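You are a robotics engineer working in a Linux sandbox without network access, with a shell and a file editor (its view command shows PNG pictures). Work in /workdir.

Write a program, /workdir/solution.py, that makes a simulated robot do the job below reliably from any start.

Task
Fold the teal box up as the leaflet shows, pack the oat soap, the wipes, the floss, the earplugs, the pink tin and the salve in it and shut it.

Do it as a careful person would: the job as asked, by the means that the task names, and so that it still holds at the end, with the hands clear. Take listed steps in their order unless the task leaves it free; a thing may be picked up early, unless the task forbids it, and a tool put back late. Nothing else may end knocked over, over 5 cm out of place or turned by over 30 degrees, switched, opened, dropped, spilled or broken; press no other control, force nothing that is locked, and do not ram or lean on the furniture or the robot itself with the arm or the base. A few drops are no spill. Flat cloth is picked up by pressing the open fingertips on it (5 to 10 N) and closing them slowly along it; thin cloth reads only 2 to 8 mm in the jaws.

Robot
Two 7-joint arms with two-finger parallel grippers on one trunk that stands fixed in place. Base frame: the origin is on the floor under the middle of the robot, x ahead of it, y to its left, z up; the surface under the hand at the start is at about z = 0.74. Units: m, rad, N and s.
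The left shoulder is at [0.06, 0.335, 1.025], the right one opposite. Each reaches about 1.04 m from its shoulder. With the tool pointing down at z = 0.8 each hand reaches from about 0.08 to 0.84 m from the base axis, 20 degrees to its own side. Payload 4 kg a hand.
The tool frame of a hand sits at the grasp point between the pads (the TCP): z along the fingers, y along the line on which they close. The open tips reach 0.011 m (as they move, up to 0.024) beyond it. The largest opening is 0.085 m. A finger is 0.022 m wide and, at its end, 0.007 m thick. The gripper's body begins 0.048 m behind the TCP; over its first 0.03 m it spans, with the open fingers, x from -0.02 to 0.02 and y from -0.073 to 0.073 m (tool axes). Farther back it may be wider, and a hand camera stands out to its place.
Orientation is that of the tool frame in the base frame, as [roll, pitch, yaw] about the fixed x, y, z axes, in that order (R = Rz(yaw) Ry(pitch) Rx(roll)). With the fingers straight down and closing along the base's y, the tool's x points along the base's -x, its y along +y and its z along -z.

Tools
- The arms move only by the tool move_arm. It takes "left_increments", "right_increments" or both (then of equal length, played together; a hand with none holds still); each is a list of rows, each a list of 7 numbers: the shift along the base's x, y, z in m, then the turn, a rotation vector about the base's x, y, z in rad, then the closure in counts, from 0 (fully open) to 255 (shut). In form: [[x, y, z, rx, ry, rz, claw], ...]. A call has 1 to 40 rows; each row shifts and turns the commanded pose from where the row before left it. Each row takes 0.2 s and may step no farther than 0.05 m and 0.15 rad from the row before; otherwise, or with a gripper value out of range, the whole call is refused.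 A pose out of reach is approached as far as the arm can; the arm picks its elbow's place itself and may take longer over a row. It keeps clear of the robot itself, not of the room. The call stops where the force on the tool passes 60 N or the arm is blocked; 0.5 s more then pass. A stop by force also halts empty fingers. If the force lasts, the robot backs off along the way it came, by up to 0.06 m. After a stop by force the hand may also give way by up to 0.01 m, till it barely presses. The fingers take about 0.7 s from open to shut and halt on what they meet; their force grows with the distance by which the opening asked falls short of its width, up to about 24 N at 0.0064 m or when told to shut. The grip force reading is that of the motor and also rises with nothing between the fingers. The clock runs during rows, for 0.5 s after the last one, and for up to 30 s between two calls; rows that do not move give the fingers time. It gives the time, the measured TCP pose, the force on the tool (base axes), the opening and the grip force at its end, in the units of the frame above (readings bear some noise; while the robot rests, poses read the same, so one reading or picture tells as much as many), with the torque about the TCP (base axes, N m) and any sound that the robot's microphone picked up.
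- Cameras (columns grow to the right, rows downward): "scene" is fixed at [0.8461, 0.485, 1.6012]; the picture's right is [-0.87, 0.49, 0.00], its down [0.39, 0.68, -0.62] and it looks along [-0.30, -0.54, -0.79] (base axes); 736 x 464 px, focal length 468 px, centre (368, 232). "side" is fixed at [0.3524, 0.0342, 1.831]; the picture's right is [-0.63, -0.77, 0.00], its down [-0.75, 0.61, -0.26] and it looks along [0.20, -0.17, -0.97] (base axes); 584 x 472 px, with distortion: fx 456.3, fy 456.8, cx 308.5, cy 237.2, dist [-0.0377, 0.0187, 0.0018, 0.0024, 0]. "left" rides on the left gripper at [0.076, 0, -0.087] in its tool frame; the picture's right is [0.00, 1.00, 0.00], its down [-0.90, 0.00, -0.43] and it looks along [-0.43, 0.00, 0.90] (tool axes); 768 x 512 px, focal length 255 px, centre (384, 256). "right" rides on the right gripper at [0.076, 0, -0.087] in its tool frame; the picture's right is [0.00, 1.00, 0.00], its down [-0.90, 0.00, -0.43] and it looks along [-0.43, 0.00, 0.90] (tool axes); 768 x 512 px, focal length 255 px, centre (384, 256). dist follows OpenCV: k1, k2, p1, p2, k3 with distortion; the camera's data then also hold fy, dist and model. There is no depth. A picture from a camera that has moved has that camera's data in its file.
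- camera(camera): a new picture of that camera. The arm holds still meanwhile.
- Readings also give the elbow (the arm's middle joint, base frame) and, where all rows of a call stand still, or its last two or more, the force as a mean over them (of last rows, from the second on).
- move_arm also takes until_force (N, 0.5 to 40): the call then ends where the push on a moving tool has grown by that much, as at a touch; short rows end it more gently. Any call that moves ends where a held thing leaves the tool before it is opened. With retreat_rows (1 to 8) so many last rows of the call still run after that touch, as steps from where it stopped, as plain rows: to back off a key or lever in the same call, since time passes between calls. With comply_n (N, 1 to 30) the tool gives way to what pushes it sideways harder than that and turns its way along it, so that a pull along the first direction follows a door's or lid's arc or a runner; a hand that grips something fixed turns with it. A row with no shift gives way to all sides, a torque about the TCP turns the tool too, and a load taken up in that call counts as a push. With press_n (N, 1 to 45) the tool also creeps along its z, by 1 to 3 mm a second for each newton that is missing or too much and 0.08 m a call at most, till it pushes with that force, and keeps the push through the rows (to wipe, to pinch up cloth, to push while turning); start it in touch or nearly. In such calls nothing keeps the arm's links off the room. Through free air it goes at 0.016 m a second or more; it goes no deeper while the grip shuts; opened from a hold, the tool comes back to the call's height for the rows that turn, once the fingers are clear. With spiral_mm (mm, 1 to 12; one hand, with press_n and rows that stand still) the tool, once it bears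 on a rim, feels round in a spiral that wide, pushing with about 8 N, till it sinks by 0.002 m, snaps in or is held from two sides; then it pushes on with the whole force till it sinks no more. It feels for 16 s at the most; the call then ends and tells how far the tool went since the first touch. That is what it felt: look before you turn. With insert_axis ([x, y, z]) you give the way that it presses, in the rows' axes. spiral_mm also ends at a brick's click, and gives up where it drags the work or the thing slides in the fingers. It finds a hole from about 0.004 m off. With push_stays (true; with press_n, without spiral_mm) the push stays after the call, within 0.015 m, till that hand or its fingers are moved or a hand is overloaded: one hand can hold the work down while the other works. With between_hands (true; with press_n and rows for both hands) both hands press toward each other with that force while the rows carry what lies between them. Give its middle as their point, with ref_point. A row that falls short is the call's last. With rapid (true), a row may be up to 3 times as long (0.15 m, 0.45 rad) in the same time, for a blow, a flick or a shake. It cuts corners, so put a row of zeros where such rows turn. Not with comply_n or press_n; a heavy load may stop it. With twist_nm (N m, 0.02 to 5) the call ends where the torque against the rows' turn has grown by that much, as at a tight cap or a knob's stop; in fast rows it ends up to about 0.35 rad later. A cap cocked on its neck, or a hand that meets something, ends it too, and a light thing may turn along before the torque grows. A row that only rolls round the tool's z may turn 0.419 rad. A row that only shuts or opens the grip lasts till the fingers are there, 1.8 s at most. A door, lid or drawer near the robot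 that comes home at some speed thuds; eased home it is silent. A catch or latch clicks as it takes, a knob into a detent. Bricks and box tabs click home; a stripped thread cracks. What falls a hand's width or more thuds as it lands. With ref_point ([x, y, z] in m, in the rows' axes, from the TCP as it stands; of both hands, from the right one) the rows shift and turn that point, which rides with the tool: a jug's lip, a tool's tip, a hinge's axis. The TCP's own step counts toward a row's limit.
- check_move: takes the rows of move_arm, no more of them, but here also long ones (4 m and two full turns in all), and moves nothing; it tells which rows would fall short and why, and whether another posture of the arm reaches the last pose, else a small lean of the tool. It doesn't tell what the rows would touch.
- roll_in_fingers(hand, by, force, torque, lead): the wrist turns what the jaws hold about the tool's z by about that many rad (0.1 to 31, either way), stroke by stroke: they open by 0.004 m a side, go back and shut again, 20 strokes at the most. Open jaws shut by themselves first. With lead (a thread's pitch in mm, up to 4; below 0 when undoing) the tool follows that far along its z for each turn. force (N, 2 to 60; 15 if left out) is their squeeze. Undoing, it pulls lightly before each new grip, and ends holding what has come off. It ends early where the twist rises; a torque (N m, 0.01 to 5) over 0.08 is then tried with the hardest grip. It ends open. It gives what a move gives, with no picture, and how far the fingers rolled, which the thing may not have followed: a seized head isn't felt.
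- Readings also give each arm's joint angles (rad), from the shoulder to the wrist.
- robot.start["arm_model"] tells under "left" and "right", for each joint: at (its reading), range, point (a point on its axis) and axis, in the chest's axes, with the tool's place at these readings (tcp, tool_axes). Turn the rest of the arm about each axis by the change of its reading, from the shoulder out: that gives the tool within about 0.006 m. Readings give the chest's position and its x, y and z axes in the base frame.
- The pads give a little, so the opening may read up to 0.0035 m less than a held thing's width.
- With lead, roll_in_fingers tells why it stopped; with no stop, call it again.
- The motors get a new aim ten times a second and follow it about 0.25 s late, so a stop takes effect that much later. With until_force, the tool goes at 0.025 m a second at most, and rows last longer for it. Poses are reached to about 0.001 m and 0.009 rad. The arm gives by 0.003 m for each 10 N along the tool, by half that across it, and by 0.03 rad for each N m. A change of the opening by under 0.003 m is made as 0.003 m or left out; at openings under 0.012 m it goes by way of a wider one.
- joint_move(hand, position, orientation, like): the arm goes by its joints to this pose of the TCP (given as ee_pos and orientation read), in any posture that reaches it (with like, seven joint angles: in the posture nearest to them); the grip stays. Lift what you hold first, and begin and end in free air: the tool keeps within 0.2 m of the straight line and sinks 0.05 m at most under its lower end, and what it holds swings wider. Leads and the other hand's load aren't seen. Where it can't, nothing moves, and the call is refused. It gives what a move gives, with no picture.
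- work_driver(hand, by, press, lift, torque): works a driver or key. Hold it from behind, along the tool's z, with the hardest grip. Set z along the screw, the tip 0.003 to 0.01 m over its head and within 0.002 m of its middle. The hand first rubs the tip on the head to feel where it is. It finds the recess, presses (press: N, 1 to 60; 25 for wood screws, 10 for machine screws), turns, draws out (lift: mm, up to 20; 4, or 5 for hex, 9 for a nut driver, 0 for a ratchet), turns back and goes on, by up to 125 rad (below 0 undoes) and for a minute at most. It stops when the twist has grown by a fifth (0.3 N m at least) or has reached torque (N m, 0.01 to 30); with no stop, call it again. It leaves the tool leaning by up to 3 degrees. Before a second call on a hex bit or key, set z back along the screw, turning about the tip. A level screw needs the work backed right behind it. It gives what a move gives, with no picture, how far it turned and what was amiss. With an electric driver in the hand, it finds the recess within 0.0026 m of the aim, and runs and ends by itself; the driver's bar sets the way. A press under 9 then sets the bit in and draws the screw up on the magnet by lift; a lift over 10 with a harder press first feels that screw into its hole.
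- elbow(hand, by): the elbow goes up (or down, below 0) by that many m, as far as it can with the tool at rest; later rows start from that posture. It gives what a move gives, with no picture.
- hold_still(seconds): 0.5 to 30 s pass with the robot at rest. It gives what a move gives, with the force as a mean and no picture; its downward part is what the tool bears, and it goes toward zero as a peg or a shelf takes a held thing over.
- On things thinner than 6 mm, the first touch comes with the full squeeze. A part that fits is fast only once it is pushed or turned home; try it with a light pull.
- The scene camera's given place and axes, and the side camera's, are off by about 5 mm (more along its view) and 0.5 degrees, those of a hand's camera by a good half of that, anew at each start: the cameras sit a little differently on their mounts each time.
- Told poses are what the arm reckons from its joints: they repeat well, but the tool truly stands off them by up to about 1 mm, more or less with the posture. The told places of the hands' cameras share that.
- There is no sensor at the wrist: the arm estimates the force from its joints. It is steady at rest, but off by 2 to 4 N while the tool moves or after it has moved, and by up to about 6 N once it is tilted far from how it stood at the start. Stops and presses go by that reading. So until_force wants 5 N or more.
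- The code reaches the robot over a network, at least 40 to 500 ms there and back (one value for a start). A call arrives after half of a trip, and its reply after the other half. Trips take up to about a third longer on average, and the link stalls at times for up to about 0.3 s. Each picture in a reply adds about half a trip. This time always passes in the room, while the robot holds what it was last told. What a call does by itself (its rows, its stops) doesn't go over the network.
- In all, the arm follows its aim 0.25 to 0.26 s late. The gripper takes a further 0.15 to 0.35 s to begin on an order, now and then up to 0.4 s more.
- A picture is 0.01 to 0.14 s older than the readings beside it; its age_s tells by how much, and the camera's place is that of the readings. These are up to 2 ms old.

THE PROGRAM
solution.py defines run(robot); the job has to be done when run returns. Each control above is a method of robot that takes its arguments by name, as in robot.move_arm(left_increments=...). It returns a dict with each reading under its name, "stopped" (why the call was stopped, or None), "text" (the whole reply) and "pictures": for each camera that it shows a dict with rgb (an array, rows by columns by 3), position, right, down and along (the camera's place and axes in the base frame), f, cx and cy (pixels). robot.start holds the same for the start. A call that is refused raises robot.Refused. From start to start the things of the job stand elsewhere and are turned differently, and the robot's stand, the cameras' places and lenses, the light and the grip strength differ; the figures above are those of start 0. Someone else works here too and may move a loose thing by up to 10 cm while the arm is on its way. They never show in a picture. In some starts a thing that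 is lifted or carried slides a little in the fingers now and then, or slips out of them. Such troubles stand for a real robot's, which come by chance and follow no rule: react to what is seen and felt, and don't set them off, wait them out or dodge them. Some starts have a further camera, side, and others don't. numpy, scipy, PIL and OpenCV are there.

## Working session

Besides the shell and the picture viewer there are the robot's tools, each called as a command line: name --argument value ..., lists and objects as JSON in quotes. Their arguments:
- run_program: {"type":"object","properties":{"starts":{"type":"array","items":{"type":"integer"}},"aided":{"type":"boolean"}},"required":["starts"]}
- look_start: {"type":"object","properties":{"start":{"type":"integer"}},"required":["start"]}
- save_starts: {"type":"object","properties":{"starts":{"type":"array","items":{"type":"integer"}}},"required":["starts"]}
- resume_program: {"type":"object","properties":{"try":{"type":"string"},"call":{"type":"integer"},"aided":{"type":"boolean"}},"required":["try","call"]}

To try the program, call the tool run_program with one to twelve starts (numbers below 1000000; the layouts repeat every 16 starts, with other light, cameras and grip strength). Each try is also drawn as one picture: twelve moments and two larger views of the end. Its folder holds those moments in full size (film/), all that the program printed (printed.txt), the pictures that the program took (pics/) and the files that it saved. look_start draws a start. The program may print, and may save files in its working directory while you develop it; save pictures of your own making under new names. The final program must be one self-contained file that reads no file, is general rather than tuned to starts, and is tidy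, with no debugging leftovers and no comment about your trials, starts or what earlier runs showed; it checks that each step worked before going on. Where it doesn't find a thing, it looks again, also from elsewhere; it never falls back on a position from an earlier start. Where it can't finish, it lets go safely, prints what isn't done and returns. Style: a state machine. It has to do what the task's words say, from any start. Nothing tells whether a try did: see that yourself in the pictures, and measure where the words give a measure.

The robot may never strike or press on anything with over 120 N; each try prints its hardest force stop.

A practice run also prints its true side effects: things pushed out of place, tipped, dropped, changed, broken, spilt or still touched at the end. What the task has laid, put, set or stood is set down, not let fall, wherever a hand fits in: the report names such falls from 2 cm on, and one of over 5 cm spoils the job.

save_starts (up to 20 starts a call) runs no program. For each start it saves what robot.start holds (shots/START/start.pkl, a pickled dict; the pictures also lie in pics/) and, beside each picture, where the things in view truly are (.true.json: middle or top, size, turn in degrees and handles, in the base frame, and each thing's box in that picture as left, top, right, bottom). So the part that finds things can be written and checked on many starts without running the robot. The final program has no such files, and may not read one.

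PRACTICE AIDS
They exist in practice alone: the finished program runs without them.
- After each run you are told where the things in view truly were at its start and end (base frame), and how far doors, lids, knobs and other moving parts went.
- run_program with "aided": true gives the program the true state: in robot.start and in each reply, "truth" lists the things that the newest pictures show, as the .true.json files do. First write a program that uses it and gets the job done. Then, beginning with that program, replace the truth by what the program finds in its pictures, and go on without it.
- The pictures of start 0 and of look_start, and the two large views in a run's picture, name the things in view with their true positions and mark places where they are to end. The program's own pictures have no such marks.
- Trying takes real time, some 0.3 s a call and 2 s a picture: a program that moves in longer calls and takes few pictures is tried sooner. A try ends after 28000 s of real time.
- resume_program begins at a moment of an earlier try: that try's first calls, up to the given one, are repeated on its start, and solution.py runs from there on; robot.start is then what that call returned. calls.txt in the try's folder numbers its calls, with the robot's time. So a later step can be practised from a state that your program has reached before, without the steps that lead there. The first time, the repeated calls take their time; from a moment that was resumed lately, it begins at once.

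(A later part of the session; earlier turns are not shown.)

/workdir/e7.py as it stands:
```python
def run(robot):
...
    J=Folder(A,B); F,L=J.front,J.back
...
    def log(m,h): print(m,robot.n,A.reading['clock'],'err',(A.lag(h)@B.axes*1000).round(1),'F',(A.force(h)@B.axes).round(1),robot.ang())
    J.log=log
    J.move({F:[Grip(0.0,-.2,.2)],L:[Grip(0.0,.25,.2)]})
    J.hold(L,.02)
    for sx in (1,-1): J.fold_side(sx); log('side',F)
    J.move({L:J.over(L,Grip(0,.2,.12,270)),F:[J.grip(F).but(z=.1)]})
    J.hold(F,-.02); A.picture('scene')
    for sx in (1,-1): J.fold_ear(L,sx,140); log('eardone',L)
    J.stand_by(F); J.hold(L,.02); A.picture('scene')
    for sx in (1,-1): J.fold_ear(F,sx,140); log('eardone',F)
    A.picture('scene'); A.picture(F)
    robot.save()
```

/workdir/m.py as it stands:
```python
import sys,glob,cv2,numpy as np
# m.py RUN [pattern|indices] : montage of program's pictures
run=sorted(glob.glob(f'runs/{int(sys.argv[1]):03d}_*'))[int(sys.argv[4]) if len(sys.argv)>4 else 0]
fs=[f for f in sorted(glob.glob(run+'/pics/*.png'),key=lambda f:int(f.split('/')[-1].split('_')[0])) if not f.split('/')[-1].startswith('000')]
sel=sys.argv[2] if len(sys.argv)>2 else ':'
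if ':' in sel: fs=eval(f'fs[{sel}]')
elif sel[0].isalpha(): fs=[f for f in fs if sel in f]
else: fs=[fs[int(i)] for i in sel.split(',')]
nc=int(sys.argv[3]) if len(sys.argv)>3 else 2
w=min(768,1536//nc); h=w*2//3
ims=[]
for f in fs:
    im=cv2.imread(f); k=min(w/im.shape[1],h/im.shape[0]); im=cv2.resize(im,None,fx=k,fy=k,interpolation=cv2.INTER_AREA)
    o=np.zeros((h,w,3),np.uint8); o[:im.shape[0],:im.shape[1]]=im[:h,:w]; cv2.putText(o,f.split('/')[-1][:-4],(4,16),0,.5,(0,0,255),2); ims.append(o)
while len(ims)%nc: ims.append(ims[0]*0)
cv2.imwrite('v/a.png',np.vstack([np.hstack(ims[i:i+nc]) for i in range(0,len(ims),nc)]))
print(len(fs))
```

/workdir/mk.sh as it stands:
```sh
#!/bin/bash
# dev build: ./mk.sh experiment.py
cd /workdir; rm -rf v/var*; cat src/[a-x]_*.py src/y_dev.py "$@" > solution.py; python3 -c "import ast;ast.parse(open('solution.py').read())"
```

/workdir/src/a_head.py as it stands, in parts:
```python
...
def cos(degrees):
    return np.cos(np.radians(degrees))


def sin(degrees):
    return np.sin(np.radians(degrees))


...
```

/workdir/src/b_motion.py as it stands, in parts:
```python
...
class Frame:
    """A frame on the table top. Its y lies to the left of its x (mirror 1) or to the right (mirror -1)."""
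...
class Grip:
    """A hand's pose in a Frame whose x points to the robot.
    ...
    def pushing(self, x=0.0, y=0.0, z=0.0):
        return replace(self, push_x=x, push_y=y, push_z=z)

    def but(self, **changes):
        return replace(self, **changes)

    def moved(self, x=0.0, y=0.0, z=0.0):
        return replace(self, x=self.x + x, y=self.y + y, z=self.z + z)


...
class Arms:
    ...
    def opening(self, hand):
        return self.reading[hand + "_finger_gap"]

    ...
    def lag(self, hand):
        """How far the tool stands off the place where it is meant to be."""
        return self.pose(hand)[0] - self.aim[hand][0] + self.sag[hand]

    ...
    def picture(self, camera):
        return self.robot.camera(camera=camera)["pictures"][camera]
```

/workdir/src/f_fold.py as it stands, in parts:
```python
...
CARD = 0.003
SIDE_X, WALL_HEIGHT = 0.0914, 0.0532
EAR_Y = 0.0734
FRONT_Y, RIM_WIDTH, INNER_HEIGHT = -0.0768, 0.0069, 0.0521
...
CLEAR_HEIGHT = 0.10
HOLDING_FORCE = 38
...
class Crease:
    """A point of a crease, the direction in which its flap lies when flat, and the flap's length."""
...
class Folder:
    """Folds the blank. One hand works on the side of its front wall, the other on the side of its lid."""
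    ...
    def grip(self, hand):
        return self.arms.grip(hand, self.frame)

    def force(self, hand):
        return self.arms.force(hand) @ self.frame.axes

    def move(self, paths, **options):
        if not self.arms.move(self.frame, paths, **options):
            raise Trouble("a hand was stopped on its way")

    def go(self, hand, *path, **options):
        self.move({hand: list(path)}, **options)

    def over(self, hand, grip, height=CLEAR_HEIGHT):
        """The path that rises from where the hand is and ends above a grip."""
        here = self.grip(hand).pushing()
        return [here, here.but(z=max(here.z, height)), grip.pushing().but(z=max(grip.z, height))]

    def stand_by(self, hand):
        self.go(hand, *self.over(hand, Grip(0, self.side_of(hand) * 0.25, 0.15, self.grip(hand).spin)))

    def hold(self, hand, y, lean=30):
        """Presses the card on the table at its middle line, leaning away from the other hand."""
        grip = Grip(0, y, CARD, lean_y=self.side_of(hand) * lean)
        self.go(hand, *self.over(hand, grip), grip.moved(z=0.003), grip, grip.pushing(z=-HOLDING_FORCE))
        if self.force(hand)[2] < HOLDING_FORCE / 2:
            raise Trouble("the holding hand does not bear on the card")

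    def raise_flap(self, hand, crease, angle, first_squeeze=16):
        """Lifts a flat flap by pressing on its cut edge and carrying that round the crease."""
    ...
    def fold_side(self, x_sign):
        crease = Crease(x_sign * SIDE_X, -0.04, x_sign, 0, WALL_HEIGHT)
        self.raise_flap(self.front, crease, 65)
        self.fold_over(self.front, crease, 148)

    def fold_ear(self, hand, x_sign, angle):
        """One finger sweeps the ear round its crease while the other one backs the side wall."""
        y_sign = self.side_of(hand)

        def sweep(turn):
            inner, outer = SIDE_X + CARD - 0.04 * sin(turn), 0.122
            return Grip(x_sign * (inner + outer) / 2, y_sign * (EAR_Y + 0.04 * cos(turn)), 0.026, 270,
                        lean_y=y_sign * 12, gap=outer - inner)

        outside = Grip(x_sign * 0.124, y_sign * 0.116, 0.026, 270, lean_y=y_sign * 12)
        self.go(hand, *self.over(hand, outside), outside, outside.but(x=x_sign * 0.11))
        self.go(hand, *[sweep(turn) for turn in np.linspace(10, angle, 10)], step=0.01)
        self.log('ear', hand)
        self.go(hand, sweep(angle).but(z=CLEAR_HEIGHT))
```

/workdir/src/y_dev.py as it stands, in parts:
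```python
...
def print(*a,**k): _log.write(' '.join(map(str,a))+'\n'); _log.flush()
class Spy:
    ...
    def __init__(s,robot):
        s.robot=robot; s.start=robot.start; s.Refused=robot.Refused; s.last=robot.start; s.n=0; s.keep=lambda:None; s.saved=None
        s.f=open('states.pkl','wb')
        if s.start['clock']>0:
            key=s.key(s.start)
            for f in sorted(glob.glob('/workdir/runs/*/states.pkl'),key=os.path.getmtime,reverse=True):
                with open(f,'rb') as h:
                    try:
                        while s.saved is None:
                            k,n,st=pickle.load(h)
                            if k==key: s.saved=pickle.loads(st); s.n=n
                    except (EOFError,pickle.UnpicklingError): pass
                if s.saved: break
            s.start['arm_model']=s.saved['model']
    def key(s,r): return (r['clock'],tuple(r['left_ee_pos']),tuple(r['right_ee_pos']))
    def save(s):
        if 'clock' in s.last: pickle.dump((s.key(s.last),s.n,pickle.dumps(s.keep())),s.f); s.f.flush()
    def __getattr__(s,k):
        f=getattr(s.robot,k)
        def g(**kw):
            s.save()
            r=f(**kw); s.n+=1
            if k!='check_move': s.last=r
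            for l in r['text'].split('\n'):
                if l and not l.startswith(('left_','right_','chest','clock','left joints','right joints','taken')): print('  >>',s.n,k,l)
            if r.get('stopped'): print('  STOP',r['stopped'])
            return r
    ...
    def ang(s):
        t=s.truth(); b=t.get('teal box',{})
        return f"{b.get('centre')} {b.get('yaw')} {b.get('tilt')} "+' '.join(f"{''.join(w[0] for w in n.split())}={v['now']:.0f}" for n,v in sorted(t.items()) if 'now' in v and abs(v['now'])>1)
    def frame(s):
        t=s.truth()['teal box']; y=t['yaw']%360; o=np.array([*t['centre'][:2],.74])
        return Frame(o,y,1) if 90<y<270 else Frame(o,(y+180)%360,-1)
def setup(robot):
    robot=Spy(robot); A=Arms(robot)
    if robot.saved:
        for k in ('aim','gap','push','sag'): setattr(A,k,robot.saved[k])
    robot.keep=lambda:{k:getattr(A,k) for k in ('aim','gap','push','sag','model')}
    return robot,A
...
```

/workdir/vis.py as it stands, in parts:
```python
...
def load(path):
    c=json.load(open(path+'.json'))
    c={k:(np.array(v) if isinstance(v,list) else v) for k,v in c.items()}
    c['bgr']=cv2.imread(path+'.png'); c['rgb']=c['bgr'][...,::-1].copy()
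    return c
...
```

run_program --starts '[13]' --aided true

```text
start 13: the program ran to its end; ended at 98 s after 35 calls; force stops 0; side effects: order box is still touched; picture: runs/016_start13/film.png
truly, at the start (base frame, m): teal box middle [0.581, 0.1, 0.741], turned -177.0 degrees; oat soap middle [0.484, 0.487, 0.75], turned 178.0 degrees; teal box inside top [0.581, 0.098, 0.743], turned -177.0 degrees; wipes middle [0.79, 0.367, 0.749], turned -132.0 degrees; floss middle [0.663, 0.41, 0.748], turned 49.0 degrees; earplugs middle [0.589, -0.312, 0.75], turned 154.0 degrees; pink tin middle [0.458, -0.235, 0.749], turned -106.0 degrees; salve middle [0.703, -0.246, 0.749], turned -96.0 degrees; teal box right lid wing middle [0.486, -0.111, 0.741], turned to 0.0 degrees (shut 90.0, open 0.0); teal box lid middle [0.593, -0.101, 0.741], turned to 0.0 degrees (shut 90.0, open 0.0); teal box lid flap middle [0.599, -0.195, 0.741], turned to 0.0 degrees (shut 90.0, open 0.0); teal box right back ear middle [0.469, -0.01, 0.741], turned to 0.0 degrees (shut 90.0, open 0.0); teal box back wall middle [0.587, -0.003, 0.741], turned to -0.0 degrees (shut 90.0, open 0.0); teal box left lid wing middle [0.7, -0.098, 0.741], turned to 0.0 degrees (shut 90.0, open 0.0); teal box inner wall middle [0.571, 0.262, 0.741], turned to -0.0 degrees (shut 90.0, open 0.0); teal box wall top middle [0.573, 0.233, 0.741], turned to -0.0 degrees (shut 90.0, open 0.0)
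truly, at the end (base frame, m): teal box middle [0.58, 0.1, 0.741], turned -176.0 degrees; oat soap middle [0.484, 0.487, 0.75], turned 178.0 degrees; teal box inside top [0.58, 0.099, 0.743], turned -176.0 degrees; wipes middle [0.79, 0.367, 0.749], turned -132.0 degrees; floss middle [0.663, 0.41, 0.748], turned 49.0 degrees; earplugs middle [0.589, -0.312, 0.75], turned 154.0 degrees; pink tin middle [0.458, -0.235, 0.749], turned -106.0 degrees; salve middle [0.703, -0.246, 0.749], turned -96.0 degrees; teal box back wall middle [0.587, -0.003, 0.741], turned to 0.2 degrees (shut 90.0, open 0.0); teal box left back ear middle [0.659, 0.025, 0.776], turned to 75.0 degrees (shut 90.0, open 0.0); teal box right back ear middle [0.513, 0.015, 0.775], turned to 76.0 degrees (shut 90.0, open 0.0); teal box left side middle [0.68, 0.107, 0.767], turned to 70.6 degrees (shut 90.0, open 0.0); teal box right side middle [0.481, 0.093, 0.767], turned to 71.9 degrees (shut 90.0, open 0.0); teal box left front ear middle [0.665, 0.207, 0.769], turned to 17.6 degrees (shut 90.0, open 0.0); teal box front wall middle [0.573, 0.203, 0.742], turned to 0.3 degrees (shut 90.0, open 0.0); teal box right front ear middle [0.5, 0.181, 0.775], turned to 64.5 degrees (shut 90.0, open 0.0)
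truly, parts that move: teal box right lid wing turns from 90 (shut) to 0 (open) degrees: 0 at the start, 0 to 0 on the way, 0 at the end; teal box lid turns from 90 (shut) to 0 (open) degrees: 0 at the start, -0.1 to 0 on the way, -0.1 at the end; teal box lid flap turns from 90 (shut) to 0 (open) degrees: 0 at the start, 0 to 0 on the way, 0 at the end; teal box right back ear turns from 90 (shut) to 0 (open) degrees: 0 at the start, -8.7 to 144.7 on the way, 76 at the end; teal box back wall turns from 90 (shut) to 0 (open) degrees: -0 at the start, -0 to 0.2 on the way, 0.2 at the end; teal box left lid wing turns from 90 (shut) to 0 (open) degrees: 0 at the start, 0 to 0 on the way, -0 at the end; teal box inner wall turns from 90 (shut) to 0 (open) degrees: -0 at the start, -0 to -0 on the way, -0 at the end; teal box wall top turns from 90 (shut) to 0 (open) degrees: -0 at the start, -0 to -0 on the way, -0 at the end
```

```bash
cd /workdir; ./ll; python3 m.py 16 -2: 2
```

```text
== runs/016_start13
arc40 5 16.8 err [ 1.4 -0.5 -2. ] F [15.2 -0.1  3.5] [0.581, 0.1, 0.741] -177.0 0 rs=37
arc 6 18.7 err [ 2.5 -0.6 -0.8] F [11.3 -3.3 10.8] [0.581, 0.1, 0.741] -177.0 0 rs=63
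over 8 24.8 err [ 2.8 -0.1  4.6] F [ 9.7 -2.   8.4] [0.581, 0.1, 0.741] -177.0 0 rbe=-9 rfe=-9 rs=140
side 9 26.7 err [0.3 0.  0.4] F [-0.9  0.7  0.3] [0.581, 0.1, 0.741] -177.0 0 rs=71
arc40 11 33.7 err [ 0.4 -1.  -2. ] F [-15.8   0.2   6.3] [0.58, 0.099, 0.741] -176.0 0 ls=37 rs=71
arc 12 35.6 err [ 1.8 -0.7 -0.8] F [-4.3 -0.5  6.7] [0.58, 0.099, 0.741] -176.0 0 ls=66 rs=71
over 14 41.0 err [-2.8  0.3  5.9] F [-4.1  1.6  6.8] [0.58, 0.099, 0.741] -176.0 0 lbe=-4 lfe=-4 ls=137 rs=71
side 15 43.0 err [ 1.9 -0.1 -0.7] F [ 0.9 -0.1 -0.7] [0.58, 0.099, 0.741] -176.0 0 ls=70 rs=71
ear 20 59.6 err [ 0.3 -0.2  0.6] F [-0.8  1.   0.4] [0.58, 0.099, 0.741] -176.0 0 ls=70 rbe=145 rs=70
eardone 21 61.6 err [ 0.8  0.1 -0.4] F [-0.2  0.4  0.6] [0.58, 0.099, 0.741] -176.0 0 ls=70 rbe=76 rs=62
ear 23 68.4 err [ 0.6 -0.6 -0.8] F [ 1.5  1.1 -1.1] [0.58, 0.099, 0.741] -176.0 0 lbe=143 ls=70 rs=62
eardone 24 69.7 err [-0.1  0.5 -0.2] F [-0.8 -0.1 -0.5] [0.58, 0.099, 0.741] -176.0 0 lbe=76 ls=61 rs=62
ear 29 87.3 err [1.  0.5 1.6] F [ 0.6 -0.8  4.7] [0.58, 0.1, 0.741] -176.0 0 lbe=75 ls=61 rbe=76 rfe=127 rs=73
eardone 30 88.5 err [ 1.8  0.7 -0. ] F [ 0.8  0.8 -0.9] [0.58, 0.1, 0.741] -176.0 0 lbe=75 ls=61 rbe=76 rfe=64 rs=72
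ear 32 94.7 err [1.5 0.4 0.2] F [ 2.4  1.1 -0.8] [0.58, 0.1, 0.741] -176.0 0 lbe=75 lfe=18 ls=71 rbe=76 rs=72
eardone 33 96.2 err [1.8 0.3 0.7] F [2.4 0.1 0.2] [0.58, 0.1, 0.741] -176.0 0 lbe=75 lfe=18 ls=71 rbe=76 rfe=64 rs=72
2
```

View /workdir/v/a.png

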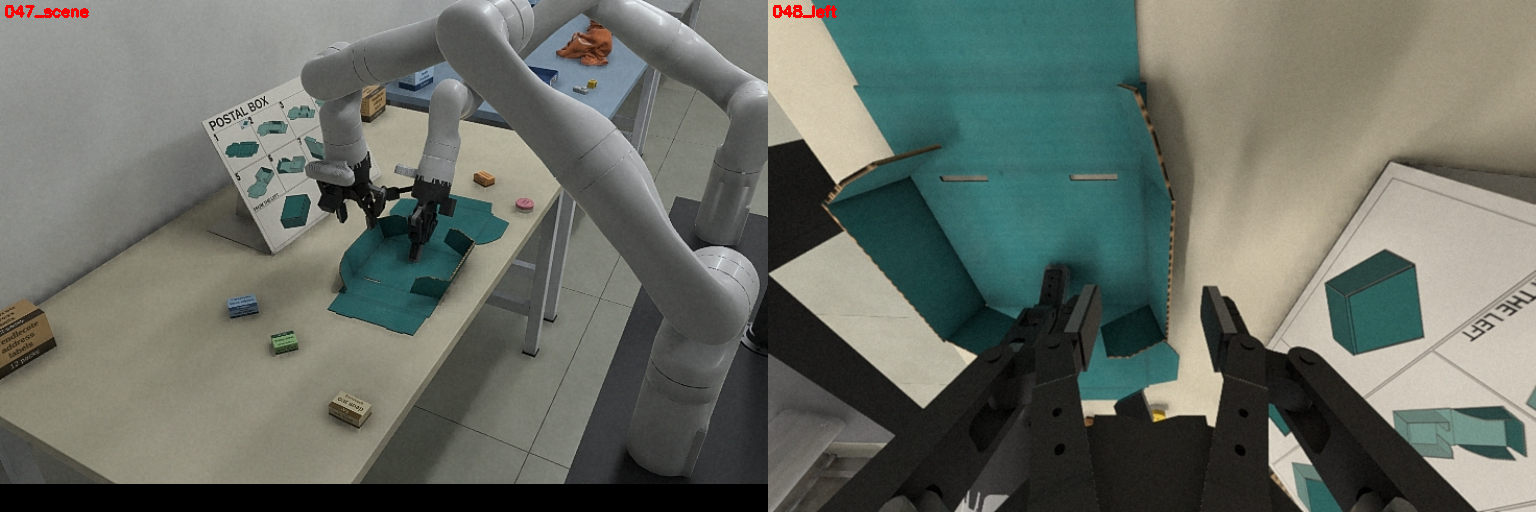

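```bash
cd /workdir; python3 - <<'E'
s=open('src/f_fold.py').read()
s=s.replace('''outside = Grip(x_sign * 0.124,''','''outside = Grip(x_sign * 0.132,''')
s=s.replace('''        self.go(hand, sweep(angle).but(z=CLEAR_HEIGHT))
''','''        self.go(hand, *[sweep(turn) for turn in np.linspace(angle, 55, 5)], sweep(55).but(z=CLEAR_HEIGHT))
''')
open('src/f_fold.py','w').write(s)
E
cat > e8h.py <<'E'
def begin(robot):
    robot,A=setup(robot); A.picture('scene'); B=robot.frame() if not robot.saved else Frame(*robot.saved['frame'])
    J=Folder(A,B)
    keep=robot.keep; robot.keep=lambda:{**keep(),'frame':(J.frame.origin,J.frame.yaw,J.frame.mirror)}
    def log(m,h): print(m,robot.n,round(A.reading['clock']),'err',(A.lag(h)@B.axes*1000).round(1),'F',(A.force(h)@B.axes).round(1),'gap',A.opening(h),robot.ang())
    J.log=log
    return robot,A,J,J.front,J.back,log
E
cat > e8.py <<'E'
def run(robot):
    robot,A,J,F,L,log=begin(robot)
    J.move({L:J.over(L,Grip(0,.2,.12,270)),F:[J.grip(F).but(z=.1)]})
    J.hold(F,-.02); A.picture('scene')
    for sx in (1,-1): J.fold_ear(L,sx,140); log('eardone',L)
    J.stand_by(F); J.hold(L,.02); A.picture('scene')
    for sx in (1,-1): J.fold_ear(F,sx,140); log('eardone',F)
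    A.picture('scene')
    J.raise_flap(F,Crease(0,-.1365,0,-1,INNER_HEIGHT),100,first_squeeze=9); log('inner',F)
    A.picture('scene')
    def at(th,p1,p2,gap,lean,d=.034):
        p=np.array([FRONT_Y,.0015])
        for l,a in ((WALL_HEIGHT,th),(RIM_WIDTH,th+p1),(d,th+p1+p2),(.0035,th+p1+p2-90)): p=p+l*np.array([-cos(a),sin(a)])
        m=p-(gap/2+.002)*np.array([cos(lean),sin(lean)])
        return Grip(0,m[0],m[1]-(gap/2+.004)*sin(lean),180,0,-lean,gap)
    g=at(0,10,50,0,35).moved(y=-.025).but(z=.006)
    J.go(F,*J.over(F,g),g,g.moved(y=.012)); log('behind',F)
    for a in [(0,10,50,0,35),(15,10,50,0,28),(30,10,50,0,20),(45,10,50,0,12),(60,10,50,0,5),(75,10,50,0,0),(88,10,50,.02,0),(90,25,55,.04,0),(90,40,60,.045,0),(90,55,65,.042,0),(90,65,75,.034,0),(90,75,80,.026,0)]:
        J.go(F,at(*a),step=.01); log(str(a),F)
        if a[0]==88 or a[1]==55: A.picture(F); A.picture('scene')
    g=Grip(0,-.0733,.02,gap=.014)
    J.go(F,g,g,g,step=.005); log('pinch',F)
    g=g.but(gap=.0)
    J.go(F,g,g,g,step=.005); log('pinch',F)
    J.go(F,g.but(gap=.04),g.but(gap=.04),g.but(gap=.04),g.but(gap=.04,z=.1)); log('free',F)
    A.picture(F); A.picture('scene')
    robot.save()
E
./mk.sh e8h.py e8.py; python3 mock.py|tail -2; rm -rf v/var*; sed -n 14,18p runs/016*/calls.txt | cut -c1-150
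```

```text
free 46 85 err [0. 0. 0.] F [0. 0. 0.] gap 0.04 [0.581, 0.1, 0.741] -177 0 

14 41.0 s move_arm
15 43.0 s move_arm
16 48.3 s move_arm
17 52.0 s move_arm
18 52.3 s camera
```

resume_program --try "runs/016_start13" --call 15 --aided true

```text
start 13: the program crashed; ended at 43 s after 0 calls; force stops 0; side effects: order box is still touched; picture: runs/017_start13/film.png
truly, at the start (base frame, m): teal box middle [0.581, 0.1, 0.741], turned -177.0 degrees; oat soap middle [0.484, 0.487, 0.75], turned 178.0 degrees; teal box inside top [0.581, 0.098, 0.743], turned -177.0 degrees; wipes middle [0.79, 0.367, 0.749], turned -132.0 degrees; floss middle [0.663, 0.41, 0.748], turned 49.0 degrees; earplugs middle [0.589, -0.312, 0.75], turned 154.0 degrees; pink tin middle [0.458, -0.235, 0.749], turned -106.0 degrees; salve middle [0.703, -0.246, 0.749], turned -96.0 degrees; teal box right lid wing middle [0.486, -0.111, 0.741], turned to 0.0 degrees (shut 90.0, open 0.0); teal box lid middle [0.593, -0.101, 0.741], turned to 0.0 degrees (shut 90.0, open 0.0); teal box lid flap middle [0.599, -0.195, 0.741], turned to 0.0 degrees (shut 90.0, open 0.0); teal box right back ear middle [0.469, -0.01, 0.741], turned to 0.0 degrees (shut 90.0, open 0.0); teal box back wall middle [0.587, -0.003, 0.741], turned to -0.0 degrees (shut 90.0, open 0.0); teal box left lid wing middle [0.7, -0.098, 0.741], turned to 0.0 degrees (shut 90.0, open 0.0); teal box inner wall middle [0.571, 0.262, 0.741], turned to -0.0 degrees (shut 90.0, open 0.0); teal box wall top middle [0.573, 0.233, 0.741], turned to -0.0 degrees (shut 90.0, open 0.0)
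truly, at the end (base frame, m): teal box middle [0.58, 0.099, 0.741], turned -176.0 degrees; oat soap middle [0.484, 0.487, 0.75], turned 178.0 degrees; teal box inside top [0.58, 0.098, 0.743], turned -176.0 degrees; wipes middle [0.79, 0.367, 0.749], turned -132.0 degrees; floss middle [0.663, 0.41, 0.748], turned 49.0 degrees; earplugs middle [0.589, -0.312, 0.75], turned 154.0 degrees; pink tin middle [0.458, -0.235, 0.749], turned -106.0 degrees; salve middle [0.703, -0.246, 0.749], turned -96.0 degrees; teal box left side middle [0.68, 0.106, 0.767], turned to 70.3 degrees (shut 90.0, open 0.0); teal box back wall middle [0.587, -0.004, 0.741], turned to 0.2 degrees (shut 90.0, open 0.0); teal box left front ear middle [0.674, 0.209, 0.766], turned to -0.7 degrees (shut 90.0, open 0.0); teal box right side middle [0.48, 0.093, 0.767], turned to 71.4 degrees (shut 90.0, open 0.0); teal box right back ear middle [0.487, -0.01, 0.766], turned to -0.3 degrees (shut 90.0, open 0.0); teal box left back ear middle [0.687, 0.004, 0.766], turned to -0.7 degrees (shut 90.0, open 0.0); teal box front wall middle [0.573, 0.202, 0.742], turned to -0.0 degrees (shut 90.0, open 0.0); teal box wall top middle [0.571, 0.232, 0.742], turned to -0.0 degrees (shut 90.0, open 0.0)
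truly, parts that move: teal box right lid wing turns from 90 (shut) to 0 (open) degrees: 0 at the start, 0 to 0 on the way, 0 at the end; teal box lid turns from 90 (shut) to 0 (open) degrees: 0 at the start, 0 to 0 on the way, -0 at the end; teal box lid flap turns from 90 (shut) to 0 (open) degrees: 0 at the start, 0 to 0 on the way, 0 at the end; teal box right back ear turns from 90 (shut) to 0 (open) degrees: 0 at the start, -8.7 to 0.1 on the way, -0.3 at the end; teal box back wall turns from 90 (shut) to 0 (open) degrees: -0 at the start, -0 to 0.2 on the way, 0.2 at the end; teal box left lid wing turns from 90 (shut) to 0 (open) degrees: 0 at the start, 0 to 0 on the way, 0 at the end; teal box inner wall turns from 90 (shut) to 0 (open) degrees: -0 at the start, -0 to -0 on the way, -0 at the end; teal box wall top turns from 90 (shut) to 0 (open) degrees: -0 at the start, -0 to -0 on the way, -0 at the end
Traceback (most recent call last):
  File "solution.py", line 405, in run
    robot,A,J,F,L,log=begin(robot)
                      ~~~~~^^^^^^^
  File "solution.py", line 398, in begin
    robot,A=setup(robot); A.picture('scene'); B=robot.frame() if not robot.saved else Frame(*robot.saved['frame'])
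            ~~~~~^^^^^^^
  File "solution.py", line 385, in setup
    robot=Spy(robot); A=Arms(robot)
  File "solution.py", line 362, in __init__
    s.start['arm_model']=s.saved['model']
                         ~~~~~~~^^^^^^^^^
TypeError: 'NoneType' object is not subscriptable
```

```bash
cd /workdir; ./ll; python3 m.py 17 -6: 3
```

```text
== runs/017_start13Traceback (most recent call last):
  File "/workdir/m.py", line 16, in <module>
    cv2.imwrite('v/a.png',np.vstack([np.hstack(ims[i:i+nc]) for i in range(0,len(ims),nc)]))
                          ~~~~~~~~~^^^^^^^^^^^^^^^^^^^^^^^^^^^^^^^^^^^^^^^^^^^^^^^^^^^^^^^^
    return _nx.concatenate(arrs, 0, dtype=dtype, casting=casting)
           ~~~~~~~~~~~~~~~^^^^^^^^^^^^^^^^^^^^^^^^^^^^^^^^^^^^^^^
ValueError: need at least one array to concatenate
```

View /workdir/v/a.png

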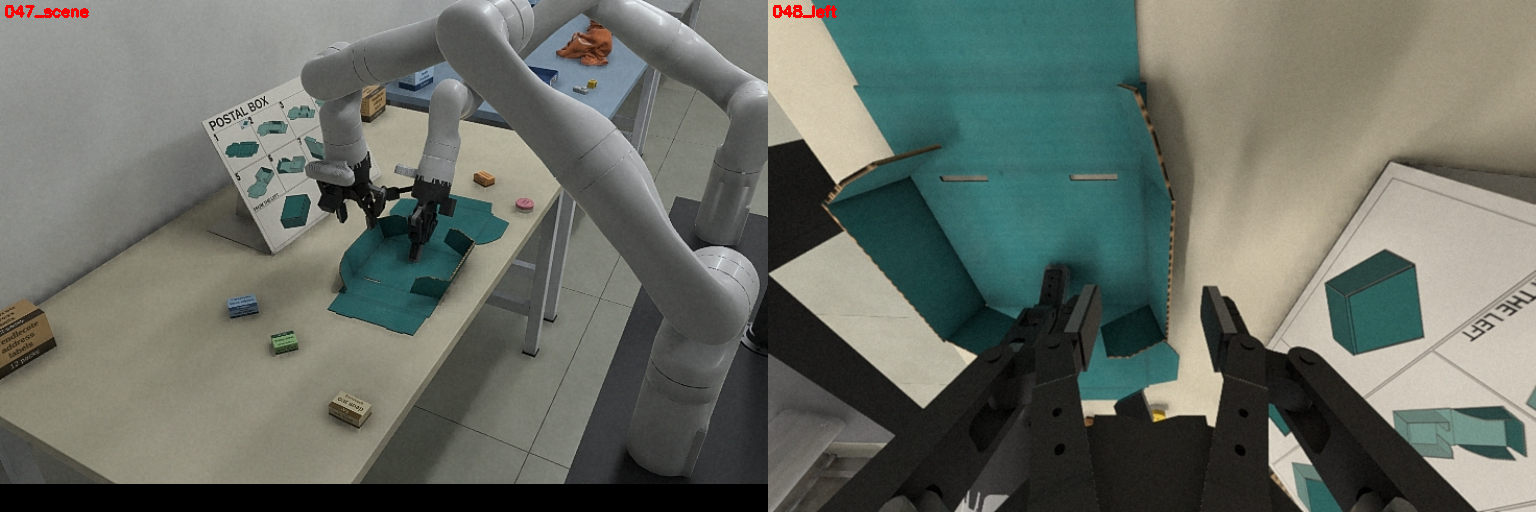

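```bash
cd /workdir; python3 - <<'E'
s=open('src/y_dev.py').read()
a=s.index("        if s.start['clock']>0:"); b=s.index("    def save(s):")
s=s[:a]+'''        if s.start['clock']>0:
            key=s.key(s.start); best=9e9
            for f in sorted(glob.glob('/workdir/runs/*/states.pkl'),key=os.path.getmtime)[-40:]:
                with open(f,'rb') as h:
                    try:
                        while True:
                            k,n,st=pickle.load(h)
                            if len(k)!=len(key): continue
                            d=np.abs(np.subtract(k,key))@[.01,1,1,1,1,1,1]
                            if d<=best+1e-6: best=d; s.saved=pickle.loads(st); s.n=n; src=f
                    except (EOFError,pickle.UnpicklingError): pass
            print('resumed',src,s.n,best)
            s.start['arm_model']=s.saved['model']
    def key(s,r): return (r['clock'],*r['left_ee_pos'],*r['right_ee_pos'])
'''+s[b:]
s=s.replace('''            s.save()
            r=f(**kw); s.n+=1
            if k!='check_move': s.last=r
''','''            r=f(**kw); s.n+=1
            if k!='check_move': s.last=r; s.save()
''')
open('src/y_dev.py','w').write(s)
s=open('e8.py').read()
s=s.replace('''    J.move({L:J.over''','''    J.move({F:[Grip(0.0,-.2,.2)],L:[Grip(0.0,.25,.2)]})
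    J.hold(L,.02)
    for sx in (1,-1): J.fold_side(sx); log('side',F)
    J.move({L:J.over''',1)
open('e8.py','w').write(s)
E
./mk.sh e8h.py e8.py; python3 mock.py|tail -2; rm -rf v/var*
```

```text
free 59 111 err [0. 0. 0.] F [0. 0. 0.] gap 0.04 [0.581, 0.1, 0.741] -177 0 
```

run_program --starts '[13]' --aided true

```text
start 13: the program crashed; ended at 58 s after 20 calls; force stops 1, the hardest at 60 N; side effects: order box is still touched; order box right back ear is still touched; picture: runs/018_start13/film.png
truly, at the start (base frame, m): teal box middle [0.581, 0.1, 0.741], turned -177.0 degrees; oat soap middle [0.484, 0.487, 0.75], turned 178.0 degrees; teal box inside top [0.581, 0.098, 0.743], turned -177.0 degrees; wipes middle [0.79, 0.367, 0.749], turned -132.0 degrees; floss middle [0.663, 0.41, 0.748], turned 49.0 degrees; earplugs middle [0.589, -0.312, 0.75], turned 154.0 degrees; pink tin middle [0.458, -0.235, 0.749], turned -106.0 degrees; salve middle [0.703, -0.246, 0.749], turned -96.0 degrees; teal box right lid wing middle [0.486, -0.111, 0.741], turned to 0.0 degrees (shut 90.0, open 0.0); teal box lid middle [0.593, -0.101, 0.741], turned to 0.0 degrees (shut 90.0, open 0.0); teal box lid flap middle [0.599, -0.195, 0.741], turned to 0.0 degrees (shut 90.0, open 0.0); teal box right back ear middle [0.469, -0.01, 0.741], turned to 0.0 degrees (shut 90.0, open 0.0); teal box back wall middle [0.587, -0.003, 0.741], turned to -0.0 degrees (shut 90.0, open 0.0); teal box left lid wing middle [0.7, -0.098, 0.741], turned to 0.0 degrees (shut 90.0, open 0.0); teal box inner wall middle [0.571, 0.262, 0.741], turned to -0.0 degrees (shut 90.0, open 0.0); teal box wall top middle [0.573, 0.233, 0.741], turned to -0.0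 degrees (shut 90.0, open 0.0)
truly, at the end (base frame, m): teal box middle [0.585, 0.102, 0.741], turned -174.0 degrees; oat soap middle [0.484, 0.487, 0.75], turned 178.0 degrees; teal box inside top [0.585, 0.101, 0.743], turned -174.0 degrees; wipes middle [0.79, 0.367, 0.749], turned -132.0 degrees; floss middle [0.663, 0.41, 0.748], turned 49.0 degrees; earplugs middle [0.589, -0.312, 0.75], turned 154.0 degrees; pink tin middle [0.458, -0.235, 0.749], turned -106.0 degrees; salve middle [0.703, -0.246, 0.749], turned -96.0 degrees; teal box right back ear middle [0.523, 0.004, 0.771], turned to 50.8 degrees (shut 90.0, open 0.0); teal box front wall middle [0.574, 0.205, 0.742], turned to 0.6 degrees (shut 90.0, open 0.0); teal box right side middle [0.491, 0.092, 0.768], turned to 83.1 degrees (shut 90.0, open 0.0); teal box wall top middle [0.571, 0.235, 0.742], turned to -0.0 degrees (shut 90.0, open 0.0); teal box left side middle [0.685, 0.113, 0.767], turned to 70.2 degrees (shut 90.0, open 0.0); teal box right lid wing middle [0.5, -0.112, 0.742], turned to 0.1 degrees (shut 90.0, open 0.0); teal box right front ear middle [0.48, 0.194, 0.768], turned to -0.2 degrees (shut 90.0, open 0.0); teal box back wall middle [0.596, 0.0, 0.741], turned to 0.0 degrees (shut 90.0, open 0.0)
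truly, parts that move: teal box right lid wing turns from 90 (shut) to 0 (open) degrees: 0 at the start, 0 to 0.1 on the way, 0.1 at the end; teal box lid turns from 90 (shut) to 0 (open) degrees: 0 at the start, -0.2 to 0 on the way, -0.2 at the end; teal box lid flap turns from 90 (shut) to 0 (open) degrees: 0 at the start, 0 to 0 on the way, 0 at the end; teal box right back ear turns from 90 (shut) to 0 (open) degrees: 0 at the start, -7.3 to 50.8 on the way, 50.8 at the end; teal box back wall turns from 90 (shut) to 0 (open) degrees: -0 at the start, -0 to 0.2 on the way, 0 at the end; teal box left lid wing turns from 90 (shut) to 0 (open) degrees: 0 at the start, 0 to 0 on the way, -0 at the end; teal box inner wall turns from 90 (shut) to 0 (open) degrees: -0 at the start, -0 to -0 on the way, -0 at the end; teal box wall top turns from 90 (shut) to 0 (open) degrees: -0 at the start, -0 to -0 on the way, -0 at the end
Traceback (most recent call last):
  File "solution.py", line 412, in run
    for sx in (1,-1): J.fold_ear(L,sx,140); log('eardone',L)
                      ~~~~~~~~~~^^^^^^^^^^
  File "solution.py", line 337, in fold_ear
    self.go(hand, *[sweep(turn) for turn in np.linspace(10, angle, 10)], step=0.01)
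    ~~~~~~~^^^^^^^^^^^^^^^^^^^^^^^^^^^^^^^^^^^^^^^^^^^^^^^^^^^^^^^^^^^^^^^^^^^^^^^^
  File "solution.py", line 270, in go
    self.move({hand: list(path)}, **options)
    ~~~~~~~~~^^^^^^^^^^^^^^^^^^^^^^^^^^^^^^^
  File "solution.py", line 267, in move
    raise Trouble("a hand was stopped on its way")
<run_path>.Trouble: a hand was stopped on its way
```

```bash
cd /workdir; ./ll | tail -n +10 | sed 's/\[0.58.*-17[0-9].0 0//'; python3 m.py 18 -6: 3
```

```text
  >> 20 move_arm stops so far: 1, the hardest at 60 N
  >> 20 move_arm stopped in row 5 (left hand): the force on the tool passed its limit at 60 N (the readings are from after the stop); the commanded pose is now the measured one
  STOP stopped in row 5 (left hand): the force on the tool passed its limit at 60 N (the readings are from after the stop); the commanded pose is now the measured one
2
```

View /workdir/v/a.png

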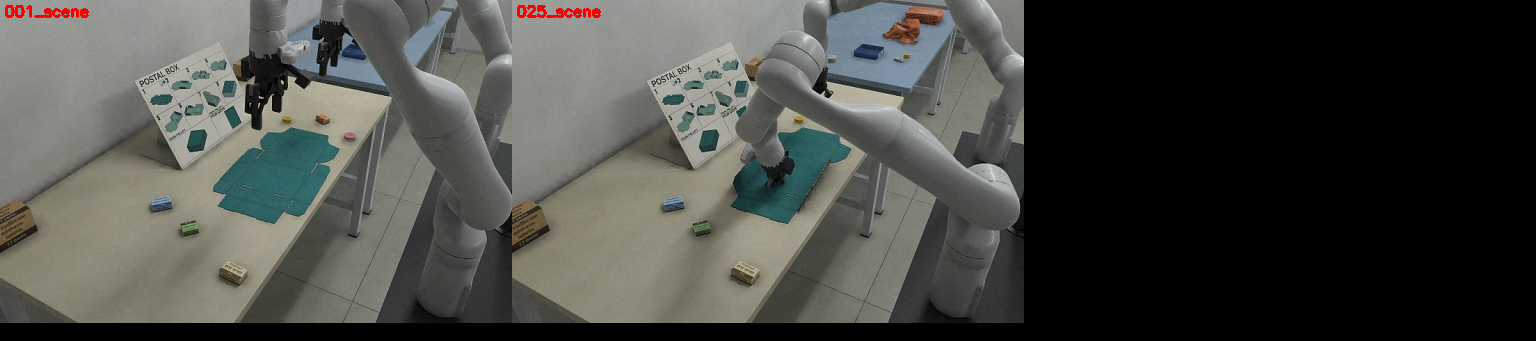

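```bash
cd /workdir; python3 - <<'E'
s=open('src/f_fold.py').read()
s=s.replace('''        self.go(hand, *self.over(hand, grip), grip.moved(z=0.003), grip, grip.pushing(z=-HOLDING_FORCE))
''','''        self.go(hand, *self.over(hand, grip), grip.moved(z=0.003))
        self.go(hand, grip, grip.pushing(z=-HOLDING_FORCE))
        self.log('hold', hand)
''')
open('src/f_fold.py','w').write(s)
s=open('e8.py').read()
s=s.replace('''    J.move({F:[Grip(0.0,-.2,.2)],L:[Grip(0.0,.25,.2)]})
    J.hold(L,.02)
    for sx in (1,-1): J.fold_side(sx); log('side',F)
''','')
open('e8.py','w').write(s)
E
./mk.sh e8h.py e8.py; grep side runs/018*/log.txt|cut -c1-20
```

```text
side 9 27 err [ 1.  
side 15 43 err [ 1. 
```

resume_program --try "runs/018_start13" --call 15 --aided true

```text
start 13: the program crashed; ended at 61 s after 7 calls; force stops 1, the hardest at 60 N; side effects: order box is still touched; picture: runs/019_start13/film.png
truly, at the start (base frame, m): teal box middle [0.581, 0.1, 0.741], turned -177.0 degrees; oat soap middle [0.484, 0.487, 0.75], turned 178.0 degrees; teal box inside top [0.581, 0.098, 0.743], turned -177.0 degrees; wipes middle [0.79, 0.367, 0.749], turned -132.0 degrees; floss middle [0.663, 0.41, 0.748], turned 49.0 degrees; earplugs middle [0.589, -0.312, 0.75], turned 154.0 degrees; pink tin middle [0.458, -0.235, 0.749], turned -106.0 degrees; salve middle [0.703, -0.246, 0.749], turned -96.0 degrees; teal box right lid wing middle [0.486, -0.111, 0.741], turned to 0.0 degrees (shut 90.0, open 0.0); teal box lid middle [0.593, -0.101, 0.741], turned to 0.0 degrees (shut 90.0, open 0.0); teal box lid flap middle [0.599, -0.195, 0.741], turned to 0.0 degrees (shut 90.0, open 0.0); teal box right back ear middle [0.469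, -0.01, 0.741], turned to 0.0 degrees (shut 90.0, open 0.0); teal box back wall middle [0.587, -0.003, 0.741], turned to -0.0 degrees (shut 90.0, open 0.0); teal box left lid wing middle [0.7, -0.098, 0.741], turned to 0.0 degrees (shut 90.0, open 0.0); teal box inner wall middle [0.571, 0.262, 0.741], turned to -0.0 degrees (shut 90.0, open 0.0); teal box wall top middle [0.573, 0.233, 0.741], turned to -0.0 degrees (shut 90.0, open 0.0)
truly, at the end (base frame, m): teal box middle [0.585, 0.109, 0.741], turned -174.0 degrees; oat soap middle [0.484, 0.487, 0.75], turned 178.0 degrees; teal box inside top [0.585, 0.108, 0.743], turned -174.0 degrees; wipes middle [0.79, 0.367, 0.749], turned -132.0 degrees; floss middle [0.663, 0.41, 0.748], turned 49.0 degrees; earplugs middle [0.589, -0.312, 0.75], turned 154.0 degrees; pink tin middle [0.458, -0.235, 0.749], turned -106.0 degrees; salve middle [0.703, -0.246, 0.749], turned -96.0 degrees; teal box right back ear middle [0.503, -0.002, 0.769], turned to 12.8 degrees (shut 90.0, open 0.0); teal box front wall middle [0.574, 0.212, 0.742], turned to 0.8 degrees (shut 90.0, open 0.0); teal box right side middle [0.486, 0.098, 0.767], turned to 71.0 degrees (shut 90.0, open 0.0); teal box wall top middle [0.57, 0.242, 0.742], turned to 0.8 degrees (shut 90.0, open 0.0); teal box left side middle [0.685, 0.121, 0.767], turned to 70.3 degrees (shut 90.0, open 0.0); teal box back wall middle [0.597, 0.007, 0.742], turned to 0.3 degrees (shut 90.0, open 0.0); teal box right front ear middle [0.474, 0.2, 0.766], turned to -0.7 degrees (shut 90.0, open 0.0); teal box left front ear middle [0.674, 0.223, 0.766], turned to -0.6 degrees (shut 90.0, open 0.0)
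truly, parts that move: teal box right lid wing turns from 90 (shut) to 0 (open) degrees: 0 at the start, 0 to 0 on the way, 0 at the end; teal box lid turns from 90 (shut) to 0 (open) degrees: 0 at the start, -0.2 to 0 on the way, -0.2 at the end; teal box lid flap turns from 90 (shut) to 0 (open) degrees: 0 at the start, 0 to 0 on the way, 0 at the end; teal box right back ear turns from 90 (shut) to 0 (open) degrees: 0 at the start, -7.3 to 12.8 on the way, 12.8 at the end; teal box back wall turns from 90 (shut) to 0 (open) degrees: -0 at the start, -0 to 0.3 on the way, 0.3 at the end; teal box left lid wing turns from 90 (shut) to 0 (open) degrees: 0 at the start, 0 to 0 on the way, -0 at the end; teal box inner wall turns from 90 (shut) to 0 (open) degrees: -0 at the start, -0 to -0 on the way, -0 at the end; teal box wall top turns from 90 (shut) to 0 (open) degrees: -0 at the start, -0 to 0.8 on the way, 0.8 at the end
Traceback (most recent call last):
  File "solution.py", line 411, in run
    for sx in (1,-1): J.fold_ear(L,sx,140); log('eardone',L)
                      ~~~~~~~~~~^^^^^^^^^^
  File "solution.py", line 339, in fold_ear
    self.go(hand, *[sweep(turn) for turn in np.linspace(10, angle, 10)], step=0.01)
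    ~~~~~~~^^^^^^^^^^^^^^^^^^^^^^^^^^^^^^^^^^^^^^^^^^^^^^^^^^^^^^^^^^^^^^^^^^^^^^^^
  File "solution.py", line 270, in go
    self.move({hand: list(path)}, **options)
    ~~~~~~~~~^^^^^^^^^^^^^^^^^^^^^^^^^^^^^^^
  File "solution.py", line 267, in move
    raise Trouble("a hand was stopped on its way")
<run_path>.Trouble: a hand was stopped on its way
```

```bash
cd /workdir; ./ll | sed 's/\[0.58.*-17[0-9].0 0//'; python3 m.py 19 -6: 3
```

```text
== runs/019_start13
resumed /workdir/runs/018_start13/states.pkl 15 0.0008000000000001617
hold 19 54 err [ 1.6 -1.2 -1.8] F [ 1.5  2.9 33.3] gap 0.0  ls=70 rs=71
  >> 22 move_arm stops so far: 1, the hardest at 60 N
  >> 22 move_arm stopped in row 10 (left hand): the force on the tool passed its limit at 60 N (the readings are from after the stop); the commanded pose is now the measured one
  STOP stopped in row 10 (left hand): the force on the tool passed its limit at 60 N (the readings are from after the stop); the commanded pose is now the measured one
2
```

View /workdir/v/a.png

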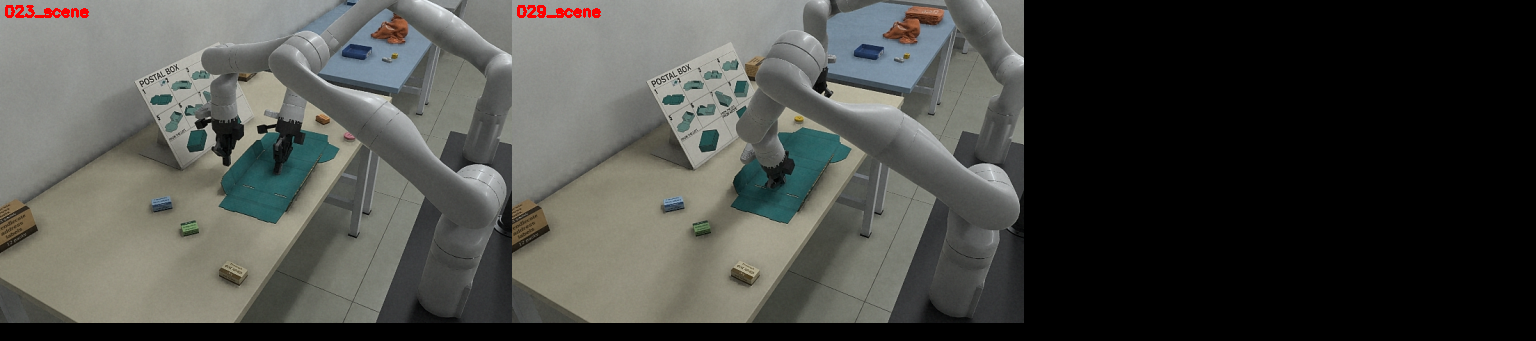

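```bash
cd /workdir; cat > e9.py <<'E'
def run(robot):
    robot,A,J,F,L,log=begin(robot)
    x_sign=y_sign=1
    def sweep(turn):
        inner, outer = SIDE_X + CARD - 0.04 * sin(turn), 0.122
        return Grip(x_sign * (inner + outer) / 2, y_sign * (EAR_Y + 0.04 * cos(turn)), 0.026, 270, lean_y=y_sign * 12, gap=outer - inner)
    log('F',F); log('L',L); print(A.reading['left_elbow'],A.reading['right_elbow'],A.reading['left_joint angles'])
    try:
        for t in np.linspace(10,140,10):
            J.go(L,sweep(t),step=.01); log('F',F); log(f'L{t:.0f}',L); print(A.reading['left_elbow'],A.reading['right_elbow'])
    except Trouble: log('F',F); log('L',L)
    A.picture(L); A.picture(F)
E
./mk.sh e8h.py e9.py; cat runs/019*/calls.txt | tail -9
```

```text
14 41.0 s move_arm
15 42.9 s move_arm
16 43.3 s camera
17 49.0 s move_arm
18 52.5 s move_arm
19 54.2 s move_arm
20 54.7 s camera
21 58.3 s move_arm
22 61.2 s move_arm
```

resume_program --try "runs/019_start13" --call 21 --aided true

```text
start 13: the program ran to its end; ended at 77 s after 13 calls; force stops 0; side effects: order box is still touched; picture: runs/020_start13/film.png
truly, at the start (base frame, m): teal box middle [0.581, 0.1, 0.741], turned -177.0 degrees; oat soap middle [0.484, 0.487, 0.75], turned 178.0 degrees; teal box inside top [0.581, 0.098, 0.743], turned -177.0 degrees; wipes middle [0.79, 0.367, 0.749], turned -132.0 degrees; floss middle [0.663, 0.41, 0.748], turned 49.0 degrees; earplugs middle [0.589, -0.312, 0.75], turned 154.0 degrees; pink tin middle [0.458, -0.235, 0.749], turned -106.0 degrees; salve middle [0.703, -0.246, 0.749], turned -96.0 degrees; teal box right lid wing middle [0.486, -0.111, 0.741], turned to 0.0 degrees (shut 90.0, open 0.0); teal box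 lid middle [0.593, -0.101, 0.741], turned to 0.0 degrees (shut 90.0, open 0.0); teal box lid flap middle [0.599, -0.195, 0.741], turned to 0.0 degrees (shut 90.0, open 0.0); teal box right back ear middle [0.469, -0.01, 0.741], turned to 0.0 degrees (shut 90.0, open 0.0); teal box back wall middle [0.587, -0.003, 0.741], turned to -0.0 degrees (shut 90.0, open 0.0); teal box left lid wing middle [0.7, -0.098, 0.741], turned to 0.0 degrees (shut 90.0, open 0.0); teal box inner wall middle [0.571, 0.262, 0.741], turned to -0.0 degrees (shut 90.0, open 0.0); teal box wall top middle [0.573, 0.233, 0.741], turned to -0.0 degrees (shut 90.0, open 0.0)
truly, at the end (base frame, m): teal box middle [0.583, 0.105, 0.741], turned -175.0 degrees; oat soap middle [0.484, 0.487, 0.75], turned 178.0 degrees; teal box inside top [0.583, 0.104, 0.743], turned -175.0 degrees; wipes middle [0.79, 0.367, 0.749], turned -132.0 degrees; floss middle [0.663, 0.41, 0.748], turned 49.0 degrees; earplugs middle [0.589, -0.312, 0.75], turned 154.0 degrees; pink tin middle [0.458, -0.235, 0.749], turned -106.0 degrees; salve middle [0.703, -0.246, 0.749], turned -96.0 degrees; teal box right side middle [0.483, 0.097, 0.767], turned to 71.0 degrees (shut 90.0, open 0.0); teal box right back ear middle [0.499, -0.004, 0.769], turned to 16.3 degrees (shut 90.0, open 0.0); teal box front wall middle [0.574, 0.208, 0.742], turned to 0.9 degrees (shut 90.0, open 0.0); teal box wall top middle [0.572, 0.238, 0.742], turned to 0.1 degrees (shut 90.0, open 0.0); teal box left side middle [0.683, 0.114, 0.767], turned to 70.2 degrees (shut 90.0, open 0.0); teal box right front ear middle [0.474, 0.199, 0.766], turned to -0.4 degrees (shut 90.0, open 0.0); teal box left front ear middle [0.675, 0.216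, 0.766], turned to -0.7 degrees (shut 90.0, open 0.0); teal box back wall middle [0.592, 0.002, 0.741], turned to 0.1 degrees (shut 90.0, open 0.0)
truly, parts that move: teal box right lid wing turns from 90 (shut) to 0 (open) degrees: 0 at the start, 0 to 0.1 on the way, 0.1 at the end; teal box lid turns from 90 (shut) to 0 (open) degrees: 0 at the start, -0.2 to 0 on the way, -0.2 at the end; teal box lid flap turns from 90 (shut) to 0 (open) degrees: 0 at the start, 0 to 0 on the way, 0 at the end; teal box right back ear turns from 90 (shut) to 0 (open) degrees: 0 at the start, -0.2 to 35.6 on the way, 16.3 at the end; teal box back wall turns from 90 (shut) to 0 (open) degrees: -0 at the start, -6.5 to 0.2 on the way, 0.1 at the end; teal box left lid wing turns from 90 (shut) to 0 (open) degrees: 0 at the start, 0 to 0 on the way, -0 at the end; teal box inner wall turns from 90 (shut) to 0 (open) degrees: -0 at the start, -0 to -0 on the way, -0 at the end; teal box wall top turns from 90 (shut) to 0 (open) degrees: -0 at the start, -0 to 0.1 on the way, 0.1 at the end
```

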